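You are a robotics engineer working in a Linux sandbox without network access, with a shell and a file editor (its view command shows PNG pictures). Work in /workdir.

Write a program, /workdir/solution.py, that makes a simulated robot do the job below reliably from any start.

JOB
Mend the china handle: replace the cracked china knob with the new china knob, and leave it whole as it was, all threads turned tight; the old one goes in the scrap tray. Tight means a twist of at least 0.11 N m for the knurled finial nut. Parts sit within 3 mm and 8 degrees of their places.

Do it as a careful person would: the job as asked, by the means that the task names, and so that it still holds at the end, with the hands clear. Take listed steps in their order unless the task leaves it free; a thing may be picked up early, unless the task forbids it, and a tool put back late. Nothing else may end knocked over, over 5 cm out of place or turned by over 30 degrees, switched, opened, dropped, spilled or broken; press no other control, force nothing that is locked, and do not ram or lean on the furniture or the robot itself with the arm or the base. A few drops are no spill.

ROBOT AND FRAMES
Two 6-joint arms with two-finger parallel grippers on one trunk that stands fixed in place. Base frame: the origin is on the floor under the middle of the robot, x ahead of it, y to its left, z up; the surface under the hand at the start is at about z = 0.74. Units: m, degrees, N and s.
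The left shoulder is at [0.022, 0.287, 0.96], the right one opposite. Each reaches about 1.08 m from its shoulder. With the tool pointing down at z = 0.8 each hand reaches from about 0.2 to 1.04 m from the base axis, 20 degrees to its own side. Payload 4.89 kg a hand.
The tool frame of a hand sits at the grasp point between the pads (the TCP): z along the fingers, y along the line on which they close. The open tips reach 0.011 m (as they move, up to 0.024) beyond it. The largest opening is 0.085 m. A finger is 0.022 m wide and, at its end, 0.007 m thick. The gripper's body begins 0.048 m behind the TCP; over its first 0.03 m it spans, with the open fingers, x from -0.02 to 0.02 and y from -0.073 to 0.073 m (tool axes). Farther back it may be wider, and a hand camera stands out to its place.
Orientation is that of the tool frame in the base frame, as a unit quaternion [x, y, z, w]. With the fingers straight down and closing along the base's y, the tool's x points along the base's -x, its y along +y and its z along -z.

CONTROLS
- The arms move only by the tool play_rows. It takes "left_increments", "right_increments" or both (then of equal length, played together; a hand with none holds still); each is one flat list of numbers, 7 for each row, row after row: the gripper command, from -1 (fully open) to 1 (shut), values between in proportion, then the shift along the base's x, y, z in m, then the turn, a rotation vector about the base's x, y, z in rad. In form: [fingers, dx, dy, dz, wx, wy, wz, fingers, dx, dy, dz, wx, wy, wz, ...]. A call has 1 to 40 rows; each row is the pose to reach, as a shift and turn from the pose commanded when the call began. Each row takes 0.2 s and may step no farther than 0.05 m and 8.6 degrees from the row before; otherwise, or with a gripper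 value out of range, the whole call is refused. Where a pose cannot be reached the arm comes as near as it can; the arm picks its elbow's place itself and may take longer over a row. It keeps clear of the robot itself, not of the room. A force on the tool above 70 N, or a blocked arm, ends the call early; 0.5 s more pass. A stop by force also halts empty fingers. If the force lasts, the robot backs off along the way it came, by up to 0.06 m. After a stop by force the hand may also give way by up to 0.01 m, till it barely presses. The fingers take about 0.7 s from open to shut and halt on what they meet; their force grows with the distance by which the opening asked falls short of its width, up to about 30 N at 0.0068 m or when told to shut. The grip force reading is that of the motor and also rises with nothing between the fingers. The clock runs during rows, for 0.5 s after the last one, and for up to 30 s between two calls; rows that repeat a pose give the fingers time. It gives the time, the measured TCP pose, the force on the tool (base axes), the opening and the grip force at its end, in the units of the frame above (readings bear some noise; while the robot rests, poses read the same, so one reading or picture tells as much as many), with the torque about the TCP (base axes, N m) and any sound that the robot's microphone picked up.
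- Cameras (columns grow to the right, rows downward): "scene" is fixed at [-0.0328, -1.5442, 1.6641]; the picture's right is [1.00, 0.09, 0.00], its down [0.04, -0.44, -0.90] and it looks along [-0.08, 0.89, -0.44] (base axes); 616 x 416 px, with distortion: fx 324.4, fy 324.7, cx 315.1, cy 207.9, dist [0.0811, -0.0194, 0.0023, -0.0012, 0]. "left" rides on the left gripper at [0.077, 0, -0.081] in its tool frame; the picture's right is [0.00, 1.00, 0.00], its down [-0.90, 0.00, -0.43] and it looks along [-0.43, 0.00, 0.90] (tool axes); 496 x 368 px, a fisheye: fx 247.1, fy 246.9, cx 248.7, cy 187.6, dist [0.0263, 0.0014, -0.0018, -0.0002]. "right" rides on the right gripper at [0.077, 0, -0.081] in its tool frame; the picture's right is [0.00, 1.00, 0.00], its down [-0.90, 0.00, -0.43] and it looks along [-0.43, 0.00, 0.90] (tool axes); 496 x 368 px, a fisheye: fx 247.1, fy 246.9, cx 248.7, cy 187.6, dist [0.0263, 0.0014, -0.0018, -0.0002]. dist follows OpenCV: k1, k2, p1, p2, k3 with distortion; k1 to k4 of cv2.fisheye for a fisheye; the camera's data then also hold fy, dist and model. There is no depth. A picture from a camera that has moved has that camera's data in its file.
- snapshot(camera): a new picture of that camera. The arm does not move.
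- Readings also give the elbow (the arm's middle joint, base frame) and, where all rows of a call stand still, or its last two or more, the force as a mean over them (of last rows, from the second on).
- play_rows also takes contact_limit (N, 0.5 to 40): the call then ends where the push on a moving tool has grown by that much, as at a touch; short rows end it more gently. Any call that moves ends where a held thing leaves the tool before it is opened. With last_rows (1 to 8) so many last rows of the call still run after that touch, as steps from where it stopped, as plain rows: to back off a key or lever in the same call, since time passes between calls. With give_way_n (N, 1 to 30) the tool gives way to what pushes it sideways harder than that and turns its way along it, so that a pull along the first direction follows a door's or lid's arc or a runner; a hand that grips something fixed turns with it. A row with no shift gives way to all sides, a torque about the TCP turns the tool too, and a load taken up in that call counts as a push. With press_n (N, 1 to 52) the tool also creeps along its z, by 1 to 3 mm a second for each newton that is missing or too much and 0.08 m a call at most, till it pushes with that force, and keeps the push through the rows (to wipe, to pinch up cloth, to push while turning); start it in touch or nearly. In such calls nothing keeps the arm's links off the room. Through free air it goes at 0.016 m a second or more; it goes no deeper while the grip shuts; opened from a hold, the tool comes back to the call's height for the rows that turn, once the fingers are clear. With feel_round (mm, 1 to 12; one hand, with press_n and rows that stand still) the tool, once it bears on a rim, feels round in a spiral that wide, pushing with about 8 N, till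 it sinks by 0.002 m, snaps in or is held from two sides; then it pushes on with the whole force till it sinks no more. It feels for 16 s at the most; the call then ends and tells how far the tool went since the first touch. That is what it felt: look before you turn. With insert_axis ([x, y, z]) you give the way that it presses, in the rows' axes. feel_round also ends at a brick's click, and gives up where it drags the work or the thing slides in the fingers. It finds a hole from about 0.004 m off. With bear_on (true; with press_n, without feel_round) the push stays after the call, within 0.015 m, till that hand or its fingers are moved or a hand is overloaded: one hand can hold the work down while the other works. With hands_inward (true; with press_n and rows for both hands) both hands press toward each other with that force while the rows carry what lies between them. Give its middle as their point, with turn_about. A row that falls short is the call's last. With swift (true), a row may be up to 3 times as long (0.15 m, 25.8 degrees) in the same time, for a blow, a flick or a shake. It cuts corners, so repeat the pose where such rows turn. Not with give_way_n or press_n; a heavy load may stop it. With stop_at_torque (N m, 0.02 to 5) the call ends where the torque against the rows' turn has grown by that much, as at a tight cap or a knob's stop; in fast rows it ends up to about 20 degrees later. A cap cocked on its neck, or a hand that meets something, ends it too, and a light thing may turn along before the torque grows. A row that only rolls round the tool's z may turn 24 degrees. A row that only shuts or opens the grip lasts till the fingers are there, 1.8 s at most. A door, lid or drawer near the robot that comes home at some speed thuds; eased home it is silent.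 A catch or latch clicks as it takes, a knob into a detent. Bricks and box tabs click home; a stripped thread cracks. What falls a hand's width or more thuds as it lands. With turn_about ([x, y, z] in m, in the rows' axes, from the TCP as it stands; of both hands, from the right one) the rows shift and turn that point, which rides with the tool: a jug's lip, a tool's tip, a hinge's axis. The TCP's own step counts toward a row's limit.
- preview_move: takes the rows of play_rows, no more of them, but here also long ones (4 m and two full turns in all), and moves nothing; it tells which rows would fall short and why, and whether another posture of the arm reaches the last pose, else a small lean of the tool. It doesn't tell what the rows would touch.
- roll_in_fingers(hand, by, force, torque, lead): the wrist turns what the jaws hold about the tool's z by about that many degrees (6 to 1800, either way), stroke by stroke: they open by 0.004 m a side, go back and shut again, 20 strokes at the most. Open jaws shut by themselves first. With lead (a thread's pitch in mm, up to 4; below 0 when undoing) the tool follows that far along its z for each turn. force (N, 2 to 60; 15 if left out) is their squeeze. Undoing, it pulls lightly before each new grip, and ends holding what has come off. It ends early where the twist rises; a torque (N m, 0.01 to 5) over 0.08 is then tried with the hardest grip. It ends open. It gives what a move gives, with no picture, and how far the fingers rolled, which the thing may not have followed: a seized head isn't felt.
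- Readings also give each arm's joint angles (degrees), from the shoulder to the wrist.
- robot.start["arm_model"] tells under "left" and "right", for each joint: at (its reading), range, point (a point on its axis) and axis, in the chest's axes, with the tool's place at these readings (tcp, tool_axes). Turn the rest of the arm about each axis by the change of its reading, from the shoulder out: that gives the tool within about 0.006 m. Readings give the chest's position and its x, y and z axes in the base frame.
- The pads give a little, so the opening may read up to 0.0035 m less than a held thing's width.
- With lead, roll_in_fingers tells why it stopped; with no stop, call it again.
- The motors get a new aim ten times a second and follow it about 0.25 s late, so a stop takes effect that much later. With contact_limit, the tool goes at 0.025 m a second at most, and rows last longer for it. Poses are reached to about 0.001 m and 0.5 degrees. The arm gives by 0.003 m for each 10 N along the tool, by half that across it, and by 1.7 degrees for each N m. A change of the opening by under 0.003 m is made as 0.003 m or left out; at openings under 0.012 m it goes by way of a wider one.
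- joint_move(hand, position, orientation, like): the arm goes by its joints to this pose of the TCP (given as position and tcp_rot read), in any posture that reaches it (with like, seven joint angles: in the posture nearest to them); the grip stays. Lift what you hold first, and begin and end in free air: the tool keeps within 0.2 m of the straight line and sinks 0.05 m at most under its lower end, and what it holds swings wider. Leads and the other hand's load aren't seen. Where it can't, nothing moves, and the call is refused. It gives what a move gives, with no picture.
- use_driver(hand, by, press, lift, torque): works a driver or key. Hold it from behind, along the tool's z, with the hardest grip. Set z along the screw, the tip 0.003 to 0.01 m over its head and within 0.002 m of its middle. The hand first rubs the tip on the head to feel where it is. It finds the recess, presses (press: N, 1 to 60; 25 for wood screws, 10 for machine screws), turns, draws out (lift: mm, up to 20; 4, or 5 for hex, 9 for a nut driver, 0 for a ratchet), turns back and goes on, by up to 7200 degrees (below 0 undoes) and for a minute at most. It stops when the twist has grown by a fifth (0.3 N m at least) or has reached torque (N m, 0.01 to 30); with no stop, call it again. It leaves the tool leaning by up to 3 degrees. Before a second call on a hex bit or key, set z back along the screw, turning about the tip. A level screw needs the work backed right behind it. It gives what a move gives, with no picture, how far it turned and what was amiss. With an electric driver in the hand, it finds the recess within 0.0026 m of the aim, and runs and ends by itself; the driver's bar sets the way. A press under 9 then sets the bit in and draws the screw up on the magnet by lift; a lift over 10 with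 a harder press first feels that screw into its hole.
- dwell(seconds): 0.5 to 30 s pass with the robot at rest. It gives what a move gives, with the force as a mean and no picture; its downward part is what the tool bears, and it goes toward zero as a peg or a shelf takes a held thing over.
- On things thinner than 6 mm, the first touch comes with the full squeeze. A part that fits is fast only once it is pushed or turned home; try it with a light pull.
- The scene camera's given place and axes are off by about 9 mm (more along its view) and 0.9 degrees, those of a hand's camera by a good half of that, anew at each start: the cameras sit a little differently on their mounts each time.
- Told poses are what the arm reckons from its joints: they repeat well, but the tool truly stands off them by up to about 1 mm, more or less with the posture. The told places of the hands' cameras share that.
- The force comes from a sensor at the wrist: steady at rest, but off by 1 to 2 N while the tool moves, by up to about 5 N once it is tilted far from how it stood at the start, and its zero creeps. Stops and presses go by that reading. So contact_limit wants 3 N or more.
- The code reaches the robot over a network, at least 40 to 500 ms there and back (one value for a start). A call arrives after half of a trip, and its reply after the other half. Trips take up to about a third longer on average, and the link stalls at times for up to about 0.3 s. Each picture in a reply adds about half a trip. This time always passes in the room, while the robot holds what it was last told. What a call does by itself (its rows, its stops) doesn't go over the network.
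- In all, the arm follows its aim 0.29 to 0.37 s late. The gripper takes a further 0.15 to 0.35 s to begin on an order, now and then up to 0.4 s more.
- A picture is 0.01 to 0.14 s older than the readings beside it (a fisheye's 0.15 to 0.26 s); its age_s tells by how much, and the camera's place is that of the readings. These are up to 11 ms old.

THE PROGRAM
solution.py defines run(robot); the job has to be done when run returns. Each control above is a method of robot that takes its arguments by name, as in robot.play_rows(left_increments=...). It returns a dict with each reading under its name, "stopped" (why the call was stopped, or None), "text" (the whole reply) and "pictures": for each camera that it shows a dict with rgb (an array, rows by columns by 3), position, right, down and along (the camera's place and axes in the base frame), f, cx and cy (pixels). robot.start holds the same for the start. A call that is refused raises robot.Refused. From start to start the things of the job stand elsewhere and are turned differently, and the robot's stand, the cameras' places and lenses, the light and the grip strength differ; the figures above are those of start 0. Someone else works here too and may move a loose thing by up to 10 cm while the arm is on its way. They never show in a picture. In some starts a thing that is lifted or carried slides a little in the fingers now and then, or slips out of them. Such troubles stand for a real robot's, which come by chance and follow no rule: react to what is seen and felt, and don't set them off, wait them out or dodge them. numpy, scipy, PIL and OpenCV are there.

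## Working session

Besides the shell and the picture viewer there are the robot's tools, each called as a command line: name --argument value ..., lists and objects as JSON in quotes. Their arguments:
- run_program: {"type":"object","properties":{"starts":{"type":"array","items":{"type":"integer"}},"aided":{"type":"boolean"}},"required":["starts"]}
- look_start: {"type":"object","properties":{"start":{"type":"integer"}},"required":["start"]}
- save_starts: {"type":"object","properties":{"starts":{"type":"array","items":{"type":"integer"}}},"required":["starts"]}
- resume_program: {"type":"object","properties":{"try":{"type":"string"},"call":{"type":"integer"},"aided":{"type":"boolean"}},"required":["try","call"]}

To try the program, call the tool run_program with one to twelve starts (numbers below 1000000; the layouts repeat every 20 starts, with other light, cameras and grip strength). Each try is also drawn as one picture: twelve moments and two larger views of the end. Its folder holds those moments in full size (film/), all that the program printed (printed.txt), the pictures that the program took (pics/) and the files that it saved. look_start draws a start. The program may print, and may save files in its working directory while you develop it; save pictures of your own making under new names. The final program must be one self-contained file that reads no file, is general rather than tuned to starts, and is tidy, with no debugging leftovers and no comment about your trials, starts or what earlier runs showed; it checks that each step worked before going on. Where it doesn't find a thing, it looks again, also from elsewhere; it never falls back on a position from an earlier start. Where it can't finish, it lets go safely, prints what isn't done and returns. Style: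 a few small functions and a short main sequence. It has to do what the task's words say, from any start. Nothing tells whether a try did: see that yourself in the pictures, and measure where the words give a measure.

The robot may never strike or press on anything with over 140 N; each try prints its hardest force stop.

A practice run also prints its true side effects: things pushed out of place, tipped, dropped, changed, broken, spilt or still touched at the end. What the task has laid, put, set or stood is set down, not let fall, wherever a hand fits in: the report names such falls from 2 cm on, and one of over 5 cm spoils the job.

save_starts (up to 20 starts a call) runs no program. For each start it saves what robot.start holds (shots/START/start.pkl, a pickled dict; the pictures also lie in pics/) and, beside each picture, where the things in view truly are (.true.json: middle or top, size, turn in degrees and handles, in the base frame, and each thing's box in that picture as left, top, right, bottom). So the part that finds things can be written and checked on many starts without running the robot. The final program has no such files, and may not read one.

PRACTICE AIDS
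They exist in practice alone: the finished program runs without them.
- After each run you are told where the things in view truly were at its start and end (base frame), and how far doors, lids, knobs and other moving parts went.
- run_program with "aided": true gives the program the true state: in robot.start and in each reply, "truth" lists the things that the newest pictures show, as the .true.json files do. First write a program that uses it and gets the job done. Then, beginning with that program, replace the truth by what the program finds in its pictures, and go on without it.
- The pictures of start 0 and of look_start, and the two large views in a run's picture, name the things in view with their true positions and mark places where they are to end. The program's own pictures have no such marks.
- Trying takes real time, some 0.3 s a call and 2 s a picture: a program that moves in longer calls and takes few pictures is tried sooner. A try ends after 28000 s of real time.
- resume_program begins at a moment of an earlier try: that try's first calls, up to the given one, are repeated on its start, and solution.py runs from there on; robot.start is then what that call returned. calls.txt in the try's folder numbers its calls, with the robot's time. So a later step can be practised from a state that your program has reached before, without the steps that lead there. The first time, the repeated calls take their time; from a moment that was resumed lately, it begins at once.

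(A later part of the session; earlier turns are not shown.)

run_program --starts '[39,41,42,43,44,45,46,47,48,49,50,51]' --aided true

```text
start 39: the program ran to its end; ended at 1749 s after 706 calls; force stops 0; side effects: none; picture: runs/030_start39/film.png
truly, at the start (base frame, m): china knob middle [0.542, -0.068, 0.759], turned -97.0 degrees; brass collar middle [0.66, 0.08, 0.888], turned -90.0 degrees; knurled finial nut middle [0.66, 0.08, 0.901], turned -90.0 degrees; cracked china knob middle [0.66, 0.08, 0.87], turned -90.0 degrees; scrap tray top [0.705, -0.074, 0.753], turned 71.0 degrees; scrap tray middle [0.705, -0.074, 0.76], turned 71.0 degrees; painted drawer middle [0.66, 0.135, 0.829], turned -90.0 degrees
truly, at the end (base frame, m): china knob middle [0.505, 0.019, 0.753], turned 162.0 degrees; brass collar middle [0.683, 0.135, 0.858], turned -122.0 degrees; knurled finial nut middle [0.635, 0.139, 0.863], turned 113.0 degrees; cracked china knob middle [0.698, -0.079, 0.766], turned -127.0 degrees; scrap tray top [0.706, -0.075, 0.753], turned 70.0 degrees; painted drawer middle [0.66, 0.135, 0.829], turned -90.0 degrees; drawer work board middle [0.68, 0.1, 0.759], turned -90.0 degrees; scrap tray middle [0.706, -0.075, 0.76], turned 70.0 degrees; drawer knob leaflet middle [0.947, 0.047, 0.873], turned -96.0 degrees
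425 trouble: the knob clings to the collar
new knob from [0.66 0.07] OK 218 s
cracked knob from [ 0.69 -0.02] OK 588 s
nut from [0.68 0.1 ] OK 77 s
real stopped in row 14 (left hand): the held thing left the tool; the commanded pose is now the measured one
collar from [0.66 0.09] OK 152 s

start 41: the program ran to its end; ended at 5621 s after 2509 calls; force stops 0; side effects: none; picture: runs/030_start41/film.png
truly, at the start (base frame, m): china knob middle [0.603, -0.001, 0.756], turned 152.0 degrees; brass collar middle [0.71, 0.18, 0.888], turned -90.0 degrees; knurled finial nut middle [0.71, 0.18, 0.901], turned -90.0 degrees; cracked china knob middle [0.71, 0.18, 0.87], turned -90.0 degrees; scrap tray top [0.722, 0.038, 0.753], turned -175.0 degrees; painted drawer middle [0.71, 0.235, 0.829], turned -90.0 degrees; drawer work board middle [0.73, 0.2, 0.759], turned -90.0 degrees; scrap tray middle [0.722, 0.038, 0.76], turned -175.0 degrees
truly, at the end (base frame, m): china knob middle [0.515, -0.385, 0.753], turned -176.0 degrees; brass collar middle [0.687, 0.237, 0.858], turned 43.0 degrees; knurled finial nut middle [0.734, 0.235, 0.863], turned -4.0 degrees; cracked china knob middle [0.722, 0.039, 0.766], turned -47.0 degrees; scrap tray top [0.722, 0.038, 0.753], turned -175.0 degrees; painted drawer middle [0.71, 0.235, 0.829], turned -90.0 degrees; drawer work board middle [0.73, 0.2, 0.759], turned -90.0 degrees; scrap tray middle [0.722, 0.038, 0.76], turned -175.0 degrees; drawer knob leaflet middle [0.981, 0.228, 0.873], turned -95.0 degrees
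363 trouble: the knob clings to the collar
1253 trouble: the new knob is nowhere to be seen
1843 trouble: the new knob is nowhere to be seen
2539 trouble: the new knob is nowhere to be seen
3169 trouble: the new knob is nowhere to be seen
3754 trouble: the new knob is nowhere to be seen
4368 trouble: the new knob is nowhere to be seen
4994 trouble: the new knob is nowhere to be seen
5616 trouble: the new knob is nowhere to be seen
new knob from [0.69 0.12] FAILED 5058 s

start 42: the program ran to its end; ended at 1269 s after 509 calls; force stops 0; side effects: none; picture: runs/030_start42/film.png
truly, at the start (base frame, m): china knob middle [0.627, -0.081, 0.762], turned 60.0 degrees; brass collar middle [0.66, 0.08, 0.888], turned -90.0 degrees; knurled finial nut middle [0.66, 0.08, 0.901], turned -90.0 degrees; cracked china knob middle [0.66, 0.08, 0.87], turned -90.0 degrees; scrap tray top [0.73, -0.1, 0.753], turned -90.0 degrees; painted drawer middle [0.66, 0.135, 0.829], turned -90.0 degrees; drawer work board middle [0.68, 0.1, 0.759], turned -90.0 degrees
truly, at the end (base frame, m): china knob middle [0.505, 0.019, 0.753], turned -37.0 degrees; brass collar middle [0.683, 0.134, 0.858], turned -52.0 degrees; knurled finial nut middle [0.637, 0.134, 0.863], turned 52.0 degrees; cracked china knob middle [0.731, -0.098, 0.766], turned -12.0 degrees; scrap tray top [0.73, -0.1, 0.753], turned -90.0 degrees; painted drawer middle [0.66, 0.135, 0.829], turned -90.0 degrees; drawer work board middle [0.68, 0.1, 0.759], turned -90.0 degrees; scrap tray middle [0.73, -0.1, 0.76], turned -90.0 degrees
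345 trouble: the knob clings to the collar
cracked knob from [0.67 0.06] OK 105 s
collar from [0.66 0.12] OK 74 s
nut from [0.67 0.14] OK 234 s
new knob from [0.65 0.06] OK 231 s

start 43: the program ran to its end; ended at 3400 s after 1454 calls; force stops 0; side effects: none; picture: runs/030_start43/film.png
truly, at the start (base frame, m): china knob middle [0.445, -0.02, 0.753], turned 125.0 degrees; brass collar middle [0.56, 0.18, 0.888], turned -90.0 degrees; knurled finial nut middle [0.56, 0.18, 0.901], turned -90.0 degrees; cracked china knob middle [0.56, 0.18, 0.87], turned -90.0 degrees; scrap tray top [0.573, -0.02, 0.753], turned 70.0 degrees; painted drawer middle [0.56, 0.235, 0.829], turned -90.0 degrees; scrap tray middle [0.573, -0.02, 0.76], turned 70.0 degrees; drawer work board middle [0.58, 0.2, 0.759], turned -90.0 degrees; drawer knob leaflet middle [0.822, 0.084, 0.873], turned -90.0 degrees
truly, at the end (base frame, m): china knob middle [0.406, 0.119, 0.753], turned 7.0 degrees; brass collar middle [0.583, 0.235, 0.858], turned -116.0 degrees; knurled finial nut middle [0.537, 0.234, 0.863], turned -78.0 degrees; cracked china knob middle [0.583, -0.026, 0.766], turned -19.0 degrees; scrap tray top [0.582, -0.026, 0.753], turned 66.0 degrees; scrap tray middle [0.582, -0.026, 0.76], turned 66.0 degrees; drawer knob leaflet middle [0.822, 0.084, 0.873], turned -90.0 degrees; painted drawer middle [0.56, 0.236, 0.829], turned -90.0 degrees; drawer work board middle [0.58, 0.2, 0.759], turned -90.0 degrees
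collar from [0.55 0.23] OK 96 s
1056 trouble: the nut will not stand upright
1491 trouble: the nut will not stand upright
nut from [0.57 0.18] OK 1139 s
new knob from [0.51 0.07] OK 389 s
2836 trouble: the cracked knob is nowhere to be seen
3282 trouble: the cracked knob is not where it was
cracked knob from [0.55 0.1 ] OK 1203 s

start 44: the program ran to its end; ended at 902 s after 281 calls; force stops 0; side effects: none; picture: runs/030_start44/film.png
truly, at the start (base frame, m): china knob middle [0.64, -0.005, 0.762], turned -86.0 degrees; brass collar middle [0.56, 0.03, 0.888], turned -90.0 degrees; knurled finial nut middle [0.56, 0.03, 0.901], turned -90.0 degrees; cracked china knob middle [0.56, 0.03, 0.87], turned -90.0 degrees; scrap tray top [0.611, -0.118, 0.753], turned 95.0 degrees; painted drawer middle [0.56, 0.085, 0.829], turned -90.0 degrees; scrap tray middle [0.611, -0.118, 0.76], turned 95.0 degrees; drawer work board middle [0.58, 0.05, 0.759], turned -90.0 degrees
truly, at the end (base frame, m): china knob middle [0.64, -0.005, 0.762], turned -86.0 degrees; brass collar middle [0.486, 0.043, 0.753], turned 64.0 degrees; knurled finial nut middle [0.536, 0.083, 0.863], turned 179.0 degrees; cracked china knob middle [0.603, -0.116, 0.772], turned -60.0 degrees; scrap tray top [0.611, -0.118, 0.753], turned 95.0 degrees; painted drawer middle [0.56, 0.086, 0.829], turned -90.0 degrees; drawer work board middle [0.58, 0.05, 0.759], turned -90.0 degrees; scrap tray middle [0.611, -0.118, 0.76], turned 95.0 degrees; drawer knob leaflet middle [0.857, 0.066, 0.873], turned -88.0 degrees
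322 trouble: stopped in row 3 (right hand): the held thing left the tool; the commanded pose is now the
cracked knob from [ 0.58 -0.08] OK 167 s
887 trouble: there is no room for the hand
890 trouble: there is no room for the hand
892 trouble: there is no room for the hand
893 trouble: there is no room for the hand
895 trouble: there is no room for the hand
896 trouble: there is no room for the hand
898 trouble: there is no room for the hand
899 trouble: there is no room for the hand
collar from [0.56 0.03] FAILED 64 s

start 45: the program ran to its end; ended at 2041 s after 730 calls; force stops 0; side effects: none; picture: runs/030_start45/film.png
truly, at the start (base frame, m): china knob middle [0.497, -0.101, 0.753], turned -59.0 degrees; brass collar middle [0.61, 0.08, 0.888], turned -90.0 degrees; knurled finial nut middle [0.61, 0.08, 0.901], turned -90.0 degrees; cracked china knob middle [0.61, 0.08, 0.87], turned -90.0 degrees; scrap tray top [0.622, -0.13, 0.753], turned -125.0 degrees; painted drawer middle [0.61, 0.135, 0.829], turned -90.0 degrees; scrap tray middle [0.622, -0.13, 0.76], turned -125.0 degrees; drawer work board middle [0.63, 0.1, 0.759], turned -90.0 degrees
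truly, at the end (base frame, m): china knob middle [0.456, 0.176, 0.753], turned -122.0 degrees; brass collar middle [0.633, 0.135, 0.858], turned -30.0 degrees; knurled finial nut middle [0.587, 0.134, 0.863], turned 124.0 degrees; cracked china knob middle [0.622, -0.132, 0.766], turned -19.0 degrees; scrap tray top [0.621, -0.132, 0.753], turned -126.0 degrees; scrap tray middle [0.621, -0.132, 0.76], turned -126.0 degrees; painted drawer middle [0.61, 0.134, 0.829], turned -90.0 degrees; drawer work board middle [0.63, 0.1, 0.759], turned -90.0 degrees; drawer knob leaflet middle [0.888, 0.088, 0.873], turned -89.0 degrees
new knob from [ 0.54 -0.02] OK 310 s
collar from [0.61 0.09] OK 79 s
1494 trouble: the nut will not stand upright
nut from [0.61 0.08] OK 861 s
cracked knob from [ 0.64 -0.01] OK 153 s

start 46: the program ran to its end; ended at 4448 s after 1802 calls; force stops 0; side effects: knob worn was dropped, not set down; picture: runs/030_start46/film.png
truly, at the start (base frame, m): china knob middle [0.689, -0.117, 0.762], turned 45.0 degrees; brass collar middle [0.71, 0.03, 0.888], turned -90.0 degrees; knurled finial nut middle [0.71, 0.03, 0.901], turned -90.0 degrees; cracked china knob middle [0.71, 0.03, 0.87], turned -90.0 degrees; scrap tray top [0.78, -0.15, 0.753], turned -90.0 degrees; painted drawer middle [0.71, 0.085, 0.829], turned -90.0 degrees; scrap tray middle [0.78, -0.15, 0.76], turned -90.0 degrees
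truly, at the end (base frame, m): china knob middle [0.556, -0.028, 0.753], turned -17.0 degrees; brass collar middle [0.688, 0.086, 0.858], turned -137.0 degrees; knurled finial nut middle [0.734, 0.085, 0.863], turned -70.0 degrees; cracked china knob middle [0.928, -0.295, 0.759], turned 146.0 degrees; scrap tray top [0.584, -0.182, 0.749], turned -87.0 degrees; painted drawer middle [0.71, 0.085, 0.829], turned -90.0 degrees; drawer work board middle [0.73, 0.05, 0.759], turned -90.0 degrees; drawer knob leaflet middle [1.01, -0.021, 0.873], turned -87.0 degrees; scrap tray middle [0.583, -0.182, 0.756], turned -87.0 degrees
680 trouble: the fingers met something above the new knob
734 trouble: the fingers met something above the new knob
new knob from [0.72 0.02] OK 319 s
991 trouble: the fingers met something above the nut
nut from [0.73 0.08] OK 215 s
collar from [0.7  0.06] OK 75 s
1195 trouble: the cracked knob is not where it was
1428 trouble: the hand met something on its way down
1488 trouble: the fingers met something above the cracked knob
1780 trouble: the hand met something on its way down
2304 trouble: the cracked knob is nowhere to be seen
2722 trouble: the hand met something on its way down
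3147 trouble: the hand met something on its way down
3711 trouble: the cracked knob is nowhere to be seen
4152 trouble: the hand met something on its way down
4288 trouble: the hand met something on its way down
4445 trouble: the hand met something on its way down
cracked knob from [0.71 0.01] FAILED 2886 s

start 47: the program ran to its end; ended at 607 s after 221 calls; force stops 0; side effects: none; picture: runs/030_start47/film.png
truly, at the start (base frame, m): china knob middle [0.614, -0.045, 0.762], turned -139.0 degrees; brass collar middle [0.66, 0.18, 0.888], turned -90.0 degrees; knurled finial nut middle [0.66, 0.18, 0.901], turned -90.0 degrees; cracked china knob middle [0.66, 0.18, 0.87], turned -90.0 degrees; scrap tray top [0.73, 0.0, 0.753], turned -90.0 degrees; painted drawer middle [0.66, 0.235, 0.829], turned -90.0 degrees; drawer work board middle [0.68, 0.2, 0.759], turned -90.0 degrees; scrap tray middle [0.73, 0.0, 0.76], turned -90.0 degrees
truly, at the end (base frame, m): china knob middle [0.614, -0.045, 0.762], turned -139.0 degrees; brass collar middle [0.683, 0.234, 0.858], turned -47.0 degrees; knurled finial nut middle [0.806, 0.09, 0.748], turned -95.0 degrees; cracked china knob middle [0.729, 0.0, 0.766], turned -35.0 degrees; scrap tray top [0.73, 0.0, 0.753], turned -90.0 degrees; drawer knob leaflet middle [0.931, 0.122, 0.873], turned -87.0 degrees; scrap tray middle [0.73, 0.0, 0.76], turned -90.0 degrees; painted drawer middle [0.66, 0.235, 0.829], turned -90.0 degrees; drawer work board middle [0.68, 0.2, 0.759], turned -90.0 degrees
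347 trouble: the knob clings to the collar
594 trouble: the fingers met something above the nut
594 trouble: the hand did not get to its place
595 trouble: the hand did not get to its place
596 trouble: the hand did not get to its place
597 trouble: the hand did not get to its place
598 trouble: the hand did not get to its place
599 trouble: the hand did not get to its place
600 trouble: the hand did not get to its place
nut from [0.68 0.18] FAILED 78 s
601 trouble: the hand did not get to its place
602 trouble: the hand did not get to its place
602 trouble: the hand did not get to its place
603 trouble: the hand did not get to its place
604 trouble: the hand did not get to its place

start 48: the program ran to its end; ended at 1326 s after 500 calls; force stops 0; side effects: none; picture: runs/030_start48/film.png
truly, at the start (base frame, m): china knob middle [0.672, -0.064, 0.762], turned -5.0 degrees; brass collar middle [0.71, 0.03, 0.888], turned -90.0 degrees; knurled finial nut middle [0.71, 0.03, 0.901], turned -90.0 degrees; cracked china knob middle [0.71, 0.03, 0.87], turned -90.0 degrees; scrap tray top [0.688, -0.175, 0.753], turned -33.0 degrees; scrap tray middle [0.688, -0.175, 0.76], turned -33.0 degrees; painted drawer middle [0.71, 0.085, 0.829], turned -90.0 degrees; drawer work board middle [0.73, 0.05, 0.759], turned -90.0 degrees
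truly, at the end (base frame, m): china knob middle [0.556, -0.032, 0.753], turned -66.0 degrees; brass collar middle [0.687, 0.085, 0.858], turned 89.0 degrees; knurled finial nut middle [0.733, 0.086, 0.863], turned 18.0 degrees; cracked china knob middle [0.68, -0.175, 0.772], turned 120.0 degrees; scrap tray top [0.688, -0.176, 0.753], turned -33.0 degrees; painted drawer middle [0.71, 0.085, 0.829], turned -90.0 degrees; drawer work board middle [0.73, 0.05, 0.759], turned -90.0 degrees; scrap tray middle [0.688, -0.176, 0.76], turned -33.0 degrees; drawer knob leaflet middle [0.985, -0.024, 0.873], turned -87.0 degrees
576 trouble: stopped in row 31 (right hand): the held thing left the tool; the commanded pose is now th
642 trouble: stopped in row 14 (right hand): the held thing left the tool; the commanded pose is now th
nut from [0.69 0.06] OK 316 s
cracked knob from [ 0.71 -0.09] OK 157 s
new knob from [ 0.68 -0.  ] OK 189 s
collar from [0.68 0.08] OK 74 s

start 49: the program ran to its end; ended at 4353 s after 1794 calls; force stops 0; side effects: none; picture: runs/030_start49/film.png
truly, at the start (base frame, m): china knob middle [0.704, 0.073, 0.762], turned 23.0 degrees; brass collar middle [0.61, 0.08, 0.888], turned -90.0 degrees; knurled finial nut middle [0.61, 0.08, 0.901], turned -90.0 degrees; cracked china knob middle [0.61, 0.08, 0.87], turned -90.0 degrees; scrap tray top [0.68, -0.1, 0.753], turned -90.0 degrees; painted drawer middle [0.61, 0.135, 0.829], turned -90.0 degrees; scrap tray middle [0.68, -0.1, 0.76], turned -90.0 degrees; drawer work board middle [0.63, 0.1, 0.759], turned -90.0 degrees; drawer knob leaflet middle [0.889, 0.151, 0.873], turned -96.0 degrees
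truly, at the end (base frame, m): china knob middle [0.704, 0.073, 0.762], turned 23.0 degrees; brass collar middle [0.634, 0.134, 0.858], turned 0.0 degrees; knurled finial nut middle [0.633, 0.134, 0.871], turned -94.0 degrees; cracked china knob middle [0.679, -0.1, 0.766], turned -45.0 degrees; scrap tray top [0.68, -0.1, 0.753], turned -90.0 degrees; painted drawer middle [0.61, 0.135, 0.829], turned -90.0 degrees; drawer knob leaflet middle [0.889, 0.151, 0.873], turned -96.0 degrees; drawer work board middle [0.63, 0.1, 0.759], turned -90.0 degrees; scrap tray middle [0.68, -0.1, 0.76], turned -90.0 degrees
980 trouble: the nut is nowhere to be seen
1461 trouble: the nut is nowhere to be seen
1951 trouble: the nut is nowhere to be seen
2443 trouble: the nut is nowhere to be seen
2941 trouble: the nut is nowhere to be seen
3409 trouble: the nut is nowhere to be seen
3900 trouble: the nut is nowhere to be seen
4350 trouble: the nut is nowhere to be seen
nut from [0.63 0.13] FAILED 3864 s

start 50: the program ran to its end; ended at 2090 s after 777 calls; force stops 0; side effects: none; picture: runs/030_start50/film.png
truly, at the start (base frame, m): china knob middle [0.584, -0.106, 0.762], turned -132.0 degrees; brass collar middle [0.61, 0.08, 0.888], turned -90.0 degrees; knurled finial nut middle [0.61, 0.08, 0.901], turned -90.0 degrees; cracked china knob middle [0.61, 0.08, 0.87], turned -90.0 degrees; scrap tray top [0.68, -0.1, 0.753], turned -90.0 degrees; painted drawer middle [0.61, 0.135, 0.829], turned -90.0 degrees; scrap tray middle [0.68, -0.1, 0.76], turned -90.0 degrees
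truly, at the end (base frame, m): china knob middle [0.456, 0.019, 0.753], turned -33.0 degrees; brass collar middle [0.632, 0.136, 0.858], turned -30.0 degrees; knurled finial nut middle [0.585, 0.134, 0.863], turned 2.0 degrees; cracked china knob middle [0.672, -0.09, 0.772], turned -122.0 degrees; scrap tray top [0.68, -0.1, 0.753], turned -90.0 degrees; painted drawer middle [0.61, 0.136, 0.829], turned -90.0 degrees; drawer work board middle [0.63, 0.1, 0.759], turned -90.0 degrees; scrap tray middle [0.68, -0.1, 0.76], turned -90.0 degrees; drawer knob leaflet middle [0.893, -0.006, 0.873], turned -94.0 degrees
359 trouble: the knob clings to the collar
541 trouble: stopped in row 7 (right hand): the held thing left the tool; the commanded pose is now the
cracked knob from [ 0.66 -0.01] OK 168 s
1040 trouble: the collar is not where it was
collar from [0.63 0.13] OK 117 s
new knob from [ 0.59 -0.09] OK 284 s
1911 trouble: the nut will not stand upright
nut from [0.6  0.08] OK 625 s

start 51: the program ran to its end; ended at 1644 s after 609 calls; force stops 0; side effects: none; picture: runs/030_start51/film.png
truly, at the start (base frame, m): china knob middle [0.477, -0.151, 0.762], turned 45.0 degrees; brass collar middle [0.56, 0.03, 0.888], turned -90.0 degrees; knurled finial nut middle [0.56, 0.03, 0.901], turned -90.0 degrees; cracked china knob middle [0.56, 0.03, 0.87], turned -90.0 degrees; scrap tray top [0.587, -0.154, 0.753], turned -71.0 degrees; painted drawer middle [0.56, 0.085, 0.829], turned -90.0 degrees; scrap tray middle [0.587, -0.154, 0.76], turned -71.0 degrees; drawer work board middle [0.58, 0.05, 0.759], turned -90.0 degrees; drawer knob leaflet middle [0.813, -0.02, 0.873], turned -91.0 degrees
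truly, at the end (base frame, m): china knob middle [0.405, 0.047, 0.753], turned 80.0 degrees; brass collar middle [0.582, 0.085, 0.858], turned -90.0 degrees; knurled finial nut middle [0.536, 0.084, 0.863], turned -117.0 degrees; cracked china knob middle [0.588, -0.155, 0.766], turned -56.0 degrees; scrap tray top [0.588, -0.155, 0.753], turned -70.0 degrees; painted drawer middle [0.56, 0.085, 0.829], turned -90.0 degrees; drawer work board middle [0.58, 0.05, 0.759], turned -90.0 degrees; drawer knob leaflet middle [0.813, -0.02, 0.873], turned -91.0 degrees; scrap tray middle [0.588, -0.155, 0.76], turned -70.0 degrees
new knob from [ 0.53 -0.05] OK 193 s
1156 trouble: the nut will not stand upright
nut from [0.55 0.03] OK 686 s
cracked knob from [ 0.55 -0.01] OK 104 s
collar from [0.59 0.08] OK 74 s
```

```bash
cd /workdir/runs; for s in 50 51; do echo == $s; awk '/=====/{buf=buf $0 "\n"; if ($0 ~ /nut/) {printf "%s", buf; exit}; buf=""; next} {buf=buf $0 "\n"}' 030_start$s/out.txt | grep -v "feel to.*False\|best.*collar\|fellow\|score 0.[0-4]" | awk '{k=$2 $3; if (k!=last) print; last=k}' | cut -c8-150 | tail -38; done
```

```text
== 50
#542 fit [90] nut at [585.2, 134.1, 860.0] tilt 0 head -70 score 0.97 ERR [-0.8, 0.1, -1.0] true tilt 0 moved [-0.5, -0.5, -0.0]
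#572 best [96, 97] nut at [423.8, 97.2, 746.6] tilt 87 head -19 score 0.86 ERR [-1.3, -0.5, -1.3] true tilt 90
#573 choose [423.8, 97.1, 766.6] yaw -20 lean 0 open 0.031 cost 2.54
#579 fit [98] nut at [423.5, 96.9, 747.3] tilt 87 head -19 score 0.97 ERR [-1.6, -0.7, -0.6] true tilt 90 moved [-0.3, -0.2, 0.0]
#585 choose [439.3, 178.5, 763.8] yaw 0 lean -42 open 0.029 cost 0.01
#590 feel to 751.8 True [439.5, 179.0, 765.1] open 0.0169 22.9 F [-1.4, -1.5, 1.3]
#602 best [99, 100] nut at [458.1, 178.2, 746.4] tilt 83 head -5 score 0.87 ERR [-0.9, 0.0, -1.4] true tilt 90
#603 choose [458.2, 178.3, 767.1] yaw -5 lean 0 open 0.031 cost 2.23
#609 fit [101] nut at [457.1, 178.3, 747.7] tilt 83 head -5 score 0.96 ERR [-1.9, 0.1, -0.1] true tilt 90 moved [-1.0, 0.1, -0.0]
#615 choose [440.4, 98.7, 763.7] yaw 0 lean -42 open 0.029 cost 0.03
#620 feel to 751.7 True [440.0, 99.3, 765.3] open 0.0169 22.7 F [-1.6, -1.5, 0.8]
#632 best [102, 103] nut at [459.4, 98.1, 746.4] tilt 85 head -3 score 0.89 ERR [-1.6, -0.0, -1.5] true tilt 90
#633 choose [459.4, 98.0, 766.4] yaw -5 lean 0 open 0.031 cost 2.77
#639 fit [104] nut at [459.6, 98.0, 747.0] tilt 89 head -3 score 0.98 ERR [-1.5, -0.1, -1.0] true tilt 90 moved [0.1, -0.0, -0.0]
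#645 choose [442.6, -61.5, 763.9] yaw 0 lean -42 open 0.029 cost 0.03
#650 feel to 751.9 True [442.6, -62.1, 765.1] open 0.0166 22.8 F [-1.6, -1.7, 1.1]
#662 best [105, 106] nut at [460.1, -59.3, 746.0] tilt 88 head 2 score 0.94 ERR [-0.9, -0.2, -1.9] true tilt 90
#663 choose [460.1, -59.4, 766.5] yaw 0 lean 0 open 0.031 cost 2.68
#669 fit [107] nut at [459.5, -59.7, 747.1] tilt 88 head 2 score 0.97 ERR [-1.5, -0.7, -0.8] true tilt 90 moved [-0.6, -0.5, -0.0]
#675 choose [445.7, 189.8, 763.8] yaw -60 lean -42 open 0.029 cost 0.11
#680 feel to 751.8 True [445.5, 189.8, 765.1] open 0.0169 23.2 F [-0.2, -0.3, -0.2]
#692 best [108, 109] nut at [459.2, 174.7, 744.5] tilt 48 head -60 score 0.72 ERR [-1.0, -0.6, -2.1] true tilt 90
#693 choose [459.3, 175.4, 766.4] yaw -65 lean 0 open 0.031 cost 2.88
#699 fit [110] nut at [459.1, 175.5, 747.1] tilt 89 head -67 score 0.94 ERR [-1.2, -0.3, -0.9] true tilt 90 moved [-0.2, 0.2, -0.0]
#705 choose [445.7, 167.5, 763.8] yaw 60 lean -42 open 0.029 cost 0.11
#710 feel to 751.8 True [445.7, 168.0, 764.9] open 0.0169 23.0 F [-1.2, -2.0, 1.8]
#712 >> trouble: the nut will not stand upright [445.5, 168.0, 963.0]
#724 best [111, 112] nut at [454.6, 182.9, 745.6] tilt 84 head 62 score 0.95 ERR [-0.4, -0.4, -2.2] true tilt 90
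#725 choose [459.2, 190.7, 767.0] yaw 60 lean 25 open 0.031 cost 3.75
#731 fit [113] nut at [453.9, 182.4, 747.6] tilt 84 head 61 score 0.95 ERR [-1.1, -0.8, -0.2] true tilt 90 moved [-0.7, -0.5, -0.0]
#737 choose [446.1, 111.0, 763.8] yaw -60 lean -42 open 0.029 cost 0.12
#742 feel to 751.8 True [445.9, 110.8, 765.3] open 0.0169 22.6 F [-0.8, -0.4, 0.4]
#754 best [114, 115] nut at [450.6, 101.1, 745.2] tilt 0 head 57 score 0.91 ERR [-0.4, 0.1, -1.8] true tilt 0
#755 choose [450.6, 101.1, 765.2] yaw 45 lean 0 open 0.031 cost 0.85
#761 fit [116] nut at [450.3, 100.8, 745.9] tilt 0 head 65 score 0.98 ERR [-0.7, -0.2, -1.1] true tilt 0 moved [-0.3, -0.3, -0.0]
#767 choose [585.4, 134.7, 879.2] yaw -90 lean 0 open 0.029 cost 0.59
#773 feel to 867.2 True [585.2, 135.1, 879.0] open 0.0169 23.0 F [0.3, -0.8, -0.1]
#775 ===== nut True
== 51
#276 feel to 750.3 True [394.2, -111.8, 764.8] open 0.0184 23.8 F [0.9, -1.0, 4.8]
#288 best [43, 44] nut at [409.8, -114.7, 747.2] tilt 99 head 92 score 0.95 ERR [-0.2, -0.7, -1.1] true tilt 90
#289 choose [409.8, -114.8, 766.4] yaw -85 lean 0 open 0.031 cost 2.96
#295 fit [45] nut at [409.9, -114.6, 747.0] tilt 92 head 94 score 0.92 ERR [-0.2, -0.6, -1.0] true tilt 90 moved [0.1, 0.2, -0.0]
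#301 choose [412.6, -44.1, 763.9] yaw -60 lean 42 open 0.029 cost 0.15
#306 feel to 751.9 True [413.2, -43.7, 765.4] open 0.0168 23.9 F [1.1, 0.3, -0.8]
#319 best [46, 47] nut at [405.0, -27.1, 746.1] tilt 89 head 117 score 0.97 ERR [0.1, -0.3, -1.9] true tilt 90
#320 choose [405.1, -27.0, 766.6] yaw -65 lean 0 open 0.031 cost 2.76
#326 fit [48] nut at [405.0, -27.2, 747.2] tilt 89 head 116 score 0.91 ERR [0.1, -0.4, -0.8] true tilt 90 moved [-0.0, -0.1, 0.0]
#332 choose [406.7, -99.9, 763.9] yaw 90 lean 42 open 0.029 cost 0.17
#338 feel to 751.9 True [406.4, -100.3, 765.0] open 0.0168 24.5 F [-0.8, 0.4, 1.9]
#350 best [49, 50] nut at [406.5, -118.4, 747.0] tilt 87 head -92 score 0.96 ERR [-0.6, -0.4, -0.9] true tilt 90
#351 choose [406.6, -118.4, 766.7] yaw 90 lean 0 open 0.031 cost 2.71
#357 fit [51] nut at [406.6, -118.8, 747.4] tilt 87 head -92 score 0.97 ERR [-0.5, -0.8, -0.5] true tilt 90 moved [0.1, -0.4, -0.0]
#363 choose [405.0, 140.0, 763.9] yaw 90 lean 42 open 0.029 cost 0.17
#368 feel to 751.9 True [404.6, 139.8, 765.8] open 0.0168 23.9 F [-0.8, 1.0, 1.3]
#381 best [52, 53] nut at [405.6, 121.8, 747.1] tilt 95 head -86 score 0.95 ERR [0.7, -1.2, -1.0] true tilt 90
#382 choose [405.7, 121.8, 766.6] yaw -85 lean 0 open 0.031 cost 3.10
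#388 fit [54] nut at [405.8, 121.7, 747.2] tilt 95 head -87 score 0.94 ERR [0.9, -1.3, -0.9] true tilt 90 moved [0.2, -0.1, -0.0]
#394 choose [392.0, 127.2, 763.9] yaw 0 lean -42 open 0.029 cost 0.03
#399 feel to 751.9 True [392.0, 127.3, 764.8] open 0.0168 24.0 F [1.2, 0.2, 4.0]
#401 >> trouble: the nut will not stand upright [391.9, 127.2, 963.1]
#412 best [55, 56] nut at [410.6, 127.0, 746.5] tilt 87 head -1 score 0.88 ERR [0.5, -1.0, -1.4] true tilt 90
#413 choose [410.6, 127.1, 766.8] yaw 0 lean 0 open 0.031 cost 2.51
#419 fit [57] nut at [409.8, 127.0, 747.4] tilt 87 head -1 score 0.98 ERR [-0.2, -1.0, -0.5] true tilt 90 moved [-0.8, -0.0, -0.0]
#425 choose [393.2, -32.8, 763.9] yaw 0 lean -42 open 0.029 cost 0.03
#430 feel to 751.9 True [392.8, -32.8, 764.8] open 0.0168 23.7 F [0.8, -0.3, 4.5]
#442 best [58, 59] nut at [412.4, -33.2, 746.5] tilt 89 head -2 score 0.95 ERR [0.4, -0.3, -1.5] true tilt 90
#443 choose [417.6, -33.1, 766.7] yaw 0 lean 15 open 0.031 cost 3.93
#449 fit [60] nut at [412.1, -33.1, 747.2] tilt 89 head -2 score 0.93 ERR [0.1, -0.2, -0.8] true tilt 90 moved [-0.3, 0.1, -0.0]
#455 choose [399.3, -44.6, 764.1] yaw 60 lean -42 open 0.029 cost 0.12
#460 feel to 752.1 True [399.4, -44.0, 765.1] open 0.0168 23.9 F [2.1, -0.5, 2.5]
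#472 best [61, 62] nut at [402.8, -38.8, 743.1] tilt 180 head 154 score 0.96 ERR [-0.2, -0.8, -7.9] true tilt 0
#473 choose [402.8, -38.8, 765.3] yaw 105 lean 0 open 0.031 cost 0.95
#479 fit [63] nut at [402.8, -38.7, 745.9] tilt 0 head -41 score 0.96 ERR [-0.2, -0.7, -1.1] true tilt 0 moved [-0.1, 0.2, -0.0]
#485 choose [536.5, 83.7, 879.3] yaw 90 lean 0 open 0.029 cost 0.61
#490 feel to 867.3 True [536.6, 83.8, 879.1] open 0.0168 23.9 F [0.6, -0.1, 0.8]
#492 ===== nut True
```

```bash
cd /workdir/runs && cat > ../dev/seg.sh <<'EOF'
#!/bin/bash
# seg.sh RUN t0 t1 : condensed log
awk -v a=$2 -v b=$3 '$1>=a && $1<=b' /workdir/runs/$1/out.txt | grep -v "feel to.*False\|fellow False\|best.*score 0.[0-3]\|twist" | awk '{k=$2 $3 substr($0,index($0,"score"),10); if (k!=last) print; last=k}' | sed 's/true tilt/tt/; s/ moved.*//' | cut -c1-${4:-135}
EOF
chmod +x ../dev/seg.sh; ../dev/seg.sh 030_start46 620 1800; grep "tray \[" 030_start46/out.txt | cut -c1-80 | tail -12
```

```text
 620.7 #188 feel to 759.7 True [546.0, -107.5, 791.2] open 0.04 20.9 F [0.7, 1.4, 1.6]
 622.2 #189 feel to 759.7 True [545.9, -107.5, 791.2] open 0.04 21.0 F [1.1, 1.1, 2.2]
 655.7 #201 best [32, 33] new knob at [556.0, -106.5, 757.2] tilt 0 head -117 score 0.79 ERR [0.0, -0.5, 0.2] tt 0
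 655.7 #202 choose [556.0, -106.5, 773.7] yaw 45 lean 0 open 0.053 cost 0.09
 674.9 #208 fit [34] new knob at [556.1, -106.7, 757.2] tilt 0 head -119 score 0.80 ERR [0.1, -0.7, 0.2] tt 0
 679.7 #210 feel to 773.7 True [555.3, -106.1, 786.7] open 0.0533 0.1 F [-0.6, -0.5, 1.7]
 679.7 #210 >> trouble: the fingers met something above the new knob [555.3, -106.1, 786.7]
 709.8 #221 best [35, 36] new knob at [556.1, -106.3, 757.0] tilt 0 head -126 score 0.78 ERR [0.1, -0.3, -0.0] tt 0
 709.8 #222 choose [556.1, -106.3, 773.7] yaw -45 lean 0 open 0.053 cost 0.09
 728.2 #228 fit [37] new knob at [556.1, -106.8, 757.2] tilt 0 head -138 score 0.75 ERR [0.1, -0.8, 0.2] tt 0
 733.6 #230 feel to 773.7 True [556.4, -107.1, 782.1] open 0.0536 0.4 F [-0.4, -0.3, 2.0]
 733.6 #230 >> trouble: the fingers met something above the new knob [556.4, -107.1, 782.1]
 767.5 #242 best [38, 39] new knob at [556.0, -106.5, 756.8] tilt 0 head -124 score 0.79 ERR [0.1, -0.5, -0.2] tt 0
 767.5 #243 choose [556.0, -106.5, 773.7] yaw 90 lean 0 open 0.053 cost 0.17
 787.7 #249 fit [40] new knob at [556.1, -106.7, 757.2] tilt 0 head -106 score 0.75 ERR [0.1, -0.6, 0.2] tt 0
 800.7 #255 choose [555.6, -27.3, 773.7] yaw 0 lean 0 open 0.051 cost 0.01
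 821.9 #260 feel to 761.7 True [555.8, -27.4, 773.7] open 0.0389 20.2 F [-0.3, -0.4, 1.9]
 826.5 #262 ===== new knob True
 827.9 #264 choose [733.9, 85.0, 880.0] yaw -90 lean 0 open 0.031 cost 1.79
 838.7 #269 fit [41] nut at [734.1, 85.9, 860.6] tilt 0 head 113 score 0.93 ERR [0.1, -0.1, -0.4] tt 0
 854.3 #275 short [734.5, 84.9, 962.9] -> [726.9, 76.9, 963.6] err [0.9, 1.8, -0.5] dt 2.8 [24.7, 70.3, 0.0, 2.5, 59.1, 80.5, 41.9] [0.
 889.9 #292 best [43, 44] nut at [706.2, 68.7, 860.9] tilt 89 head -174 score 0.86 ERR [0.2, 0.5, -1.0] tt 90
 889.9 #292 best [43, 44] collar at [706.6, 68.4, 860.7] tilt 90 head -86 score 0.63 ERR [21.6, -16.6, 2.7] tt 0
 889.9 #293 choose [693.7, 71.3, 881.2] yaw -10 lean -33 open 0.031 cost 14.64
 903.9 #299 fit [45] nut at [705.8, 68.6, 861.6] tilt 89 head -174 score 0.95 ERR [-0.2, 0.4, -0.4] tt 90
 916.1 #305 choose [569.3, -114.8, 766.2] yaw -30 lean 42 open 0.029 cost 0.07
 932.8 #309 feel to 754.2 True [569.7, -114.7, 781.9] open 0.0167 20.7 F [-0.2, -0.7, 1.7]
 934.3 #310 feel to 754.2 True [569.8, -114.7, 781.9] open 0.0167 20.6 F [-0.3, -0.8, 1.4]
 969.6 #322 best [46, 47] nut at [558.3, -108.5, 746.4] tilt 0 head -104 score 0.94 ERR [0.3, -0.5, -0.6] tt 0
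 969.6 #322 best [46, 47] nut at [558.3, -108.5, 746.4] tilt 0 head -108 score 0.95 ERR [0.3, -0.5, -0.6] tt 0
 969.6 #322 best [46, 47] collar at [559.4, -107.5, 741.1] tilt 75 head -132 score 0.56 ERR [-123.6, -191.5, -116.9] tt 0
 969.6 #323 choose [558.3, -108.5, 765.8] yaw 0 lean 0 open 0.031 cost 0.78
 986.2 #329 fit [48] nut at [558.3, -108.6, 746.4] tilt 0 head -113 score 0.95 ERR [0.3, -0.6, -0.6] tt 0
 990.8 #331 feel to 765.8 True [558.2, -108.6, 782.7] open 0.0308 0.6 F [-0.2, -0.5, 1.8]
 990.8 #331 >> trouble: the fingers met something above the nut [558.2, -108.6, 782.7]
1023.2 #342 best [49, 50] nut at [558.4, -108.4, 745.9] tilt 0 head -149 score 0.95 ERR [0.4, -0.4, -1.1] tt 0
1023.2 #342 best [49, 50] collar at [559.4, -107.4, 741.0] tilt 76 head -134 score 0.55 ERR [-123.6, -191.4, -117.0] tt 0
1023.2 #343 choose [558.4, -108.4, 765.8] yaw -45 lean 0 open 0.031 cost 0.87
1040.8 #349 fit [51] nut at [558.3, -108.6, 746.4] tilt 0 head -141 score 0.92 ERR [0.3, -0.6, -0.6] tt 0
1053.9 #355 choose [733.6, 85.1, 879.8] yaw -90 lean 0 open 0.029 cost 0.61
1070.1 #360 feel to 867.8 True [733.8, 85.0, 879.5] open 0.0167 20.9 F [-0.7, 0.0, 2.2]
1073.8 #362 ===== nut True
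1075.3 #364 choose [687.5, 85.3, 879.1] yaw -90 lean 0 open 0.037 cost 2.92
1083.7 #369 fit [52] collar at [683.0, 83.8, 857.6] tilt 0 head -75 score 0.94 ERR [0.0, -0.2, -0.4] tt 0
1135.7 #392 best [54, 55] collar at [700.7, 59.4, 857.9] tilt 0 head 132 score 0.90 ERR [0.7, -0.6, -1.1] tt 3
1135.7 #392 best [54, 55] nut at [703.2, 61.3, 858.7] tilt 0 head 68 score 0.53 ERR [-30.8, -23.7, -2.3] tt 0
1135.7 #393 choose [700.7, 59.4, 878.9] yaw -60 lean 0 open 0.037 cost 7.43
1147.3 #399 fit [56] collar at [701.0, 59.4, 857.4] tilt 0 head 123 score 0.92 ERR [1.0, -0.6, -1.6] tt 3
1159.4 #405 choose [687.6, 85.3, 878.9] yaw -90 lean 0 open 0.035 cost 0.90
1174.7 #410 feel to 866.9 True [687.5, 85.3, 878.8] open 0.0229 20.5 F [-0.4, -1.3, 1.6]
1178.7 #412 ===== collar True
1180.2 #414 choose [780.1, -149.7, 786.7] yaw 0 lean 0 open 0.053 cost 1.07
1195.1 #419 fit [57] cracked knob at [780.2, -149.6, 770.2] tilt 0 head -162 score 0.00 ERR [219.2, 30.4, 6.2] tt 7
1195.1 #419 >> trouble: the cracked knob is not where it was [780.4, -149.8, 831.7]
1307.7 #466 best [66, 67] cracked knob at [569.0, -176.8, 754.0] tilt 23 head -142 score 0.40 ERR [9.2, 4.1, -9.7] tt 7
1427.9 #515 feel to 829.2 True [715.5, 177.7, 872.8] open 0.0599 0.0 F [-0.5, -0.8, 3.6]
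1427.9 #515 >> trouble: the hand met something on its way down [715.5, 177.7, 872.8]
1461.5 #527 best [83, 84] cracked knob at [564.3, -180.0, 758.5] tilt 10 head 172 score 0.52 ERR [4.0, -0.1, -5.5] tt 7
1461.5 #527 best [83, 84] cracked knob at [565.9, -178.0, 756.2] tilt 159 head 19 score 0.60 ERR [3.6, 1.6, -0.1] tt 7
1461.5 #528 choose [576.6, -174.1, 768.8] yaw 20 lean 42 open 0.053 cost 8.48
1481.8 #534 fit [85] cracked knob at [565.5, -178.3, 756.2] tilt 159 head 19 score 0.46 ERR [3.2, 1.2, -0.1] tt 7
1487.8 #536 feel to 768.8 True [576.0, -174.2, 771.3] open 0.0527 0.1 F [-1.4, -1.2, 2.1]
1487.8 #536 >> trouble: the fingers met something above the cracked knob [576.0, -174.2, 771.3]
1519.1 #547 best [86, 87] cracked knob at [561.0, -179.9, 763.0] tilt 7 head -175 score 0.84 ERR [0.5, 0.2, -1.0] tt 7
1519.1 #548 choose [561.0, -179.9, 779.6] yaw 0 lean 0 open 0.053 cost 0.01
1538.6 #554 fit [88] cracked knob at [561.1, -179.8, 763.0] tilt 7 head -175 score 0.85 ERR [0.6, 0.2, -1.0] tt 7
1570.4 #570 tray [586.0, -177.8, 770.6] [0.583, -0.182, 0.756]
1779.7 #662 feel to 829.2 True [711.2, 189.6, 872.7] open 0.0599 0.8 F [0.7, -0.8, 2.6]
1779.7 #662 >> trouble: the hand met something on its way down [711.2, 189.6, 872.7]
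1786.2 #665 tray [583.0, -181.5, 770.6] [0.583, -0.182, 0.756]
  12.5 #8 tray [777.1, -142.9, 771.0] [0.78, -0.15, 0.76]
  69.4 #36 tray [778.0, -147.7, 770.6] [0.78, -0.15, 0.76]
 417.0 #109 tray [780.6, -149.4, 770.6] [0.78, -0.15, 0.76]
 442.4 #119 tray [781.3, -149.1, 770.6] [0.78, -0.15, 0.76]
1570.4 #570 tray [586.0, -177.8, 770.6] [0.583, -0.182, 0.756]
1786.2 #665 tray [583.0, -181.5, 770.6] [0.583, -0.182, 0.756]
2310.2 #894 tray [582.6, -180.9, 770.6] [0.583, -0.182, 0.756]
2728.6 #1072 tray [582.8, -181.7, 770.6] [0.583, -0.182, 0.756]
3153.0 #1251 tray [582.8, -181.3, 770.6] [0.583, -0.182, 0.756]
3716.8 #1490 tray [582.7, -181.2, 770.6] [0.583, -0.182, 0.756]
4157.0 #1672 tray [582.3, -181.2, 770.6] [0.583, -0.182, 0.756]
4293.4 #1732 tray [582.7, -181.0, 770.6] [0.583, -0.182, 0.756]
```

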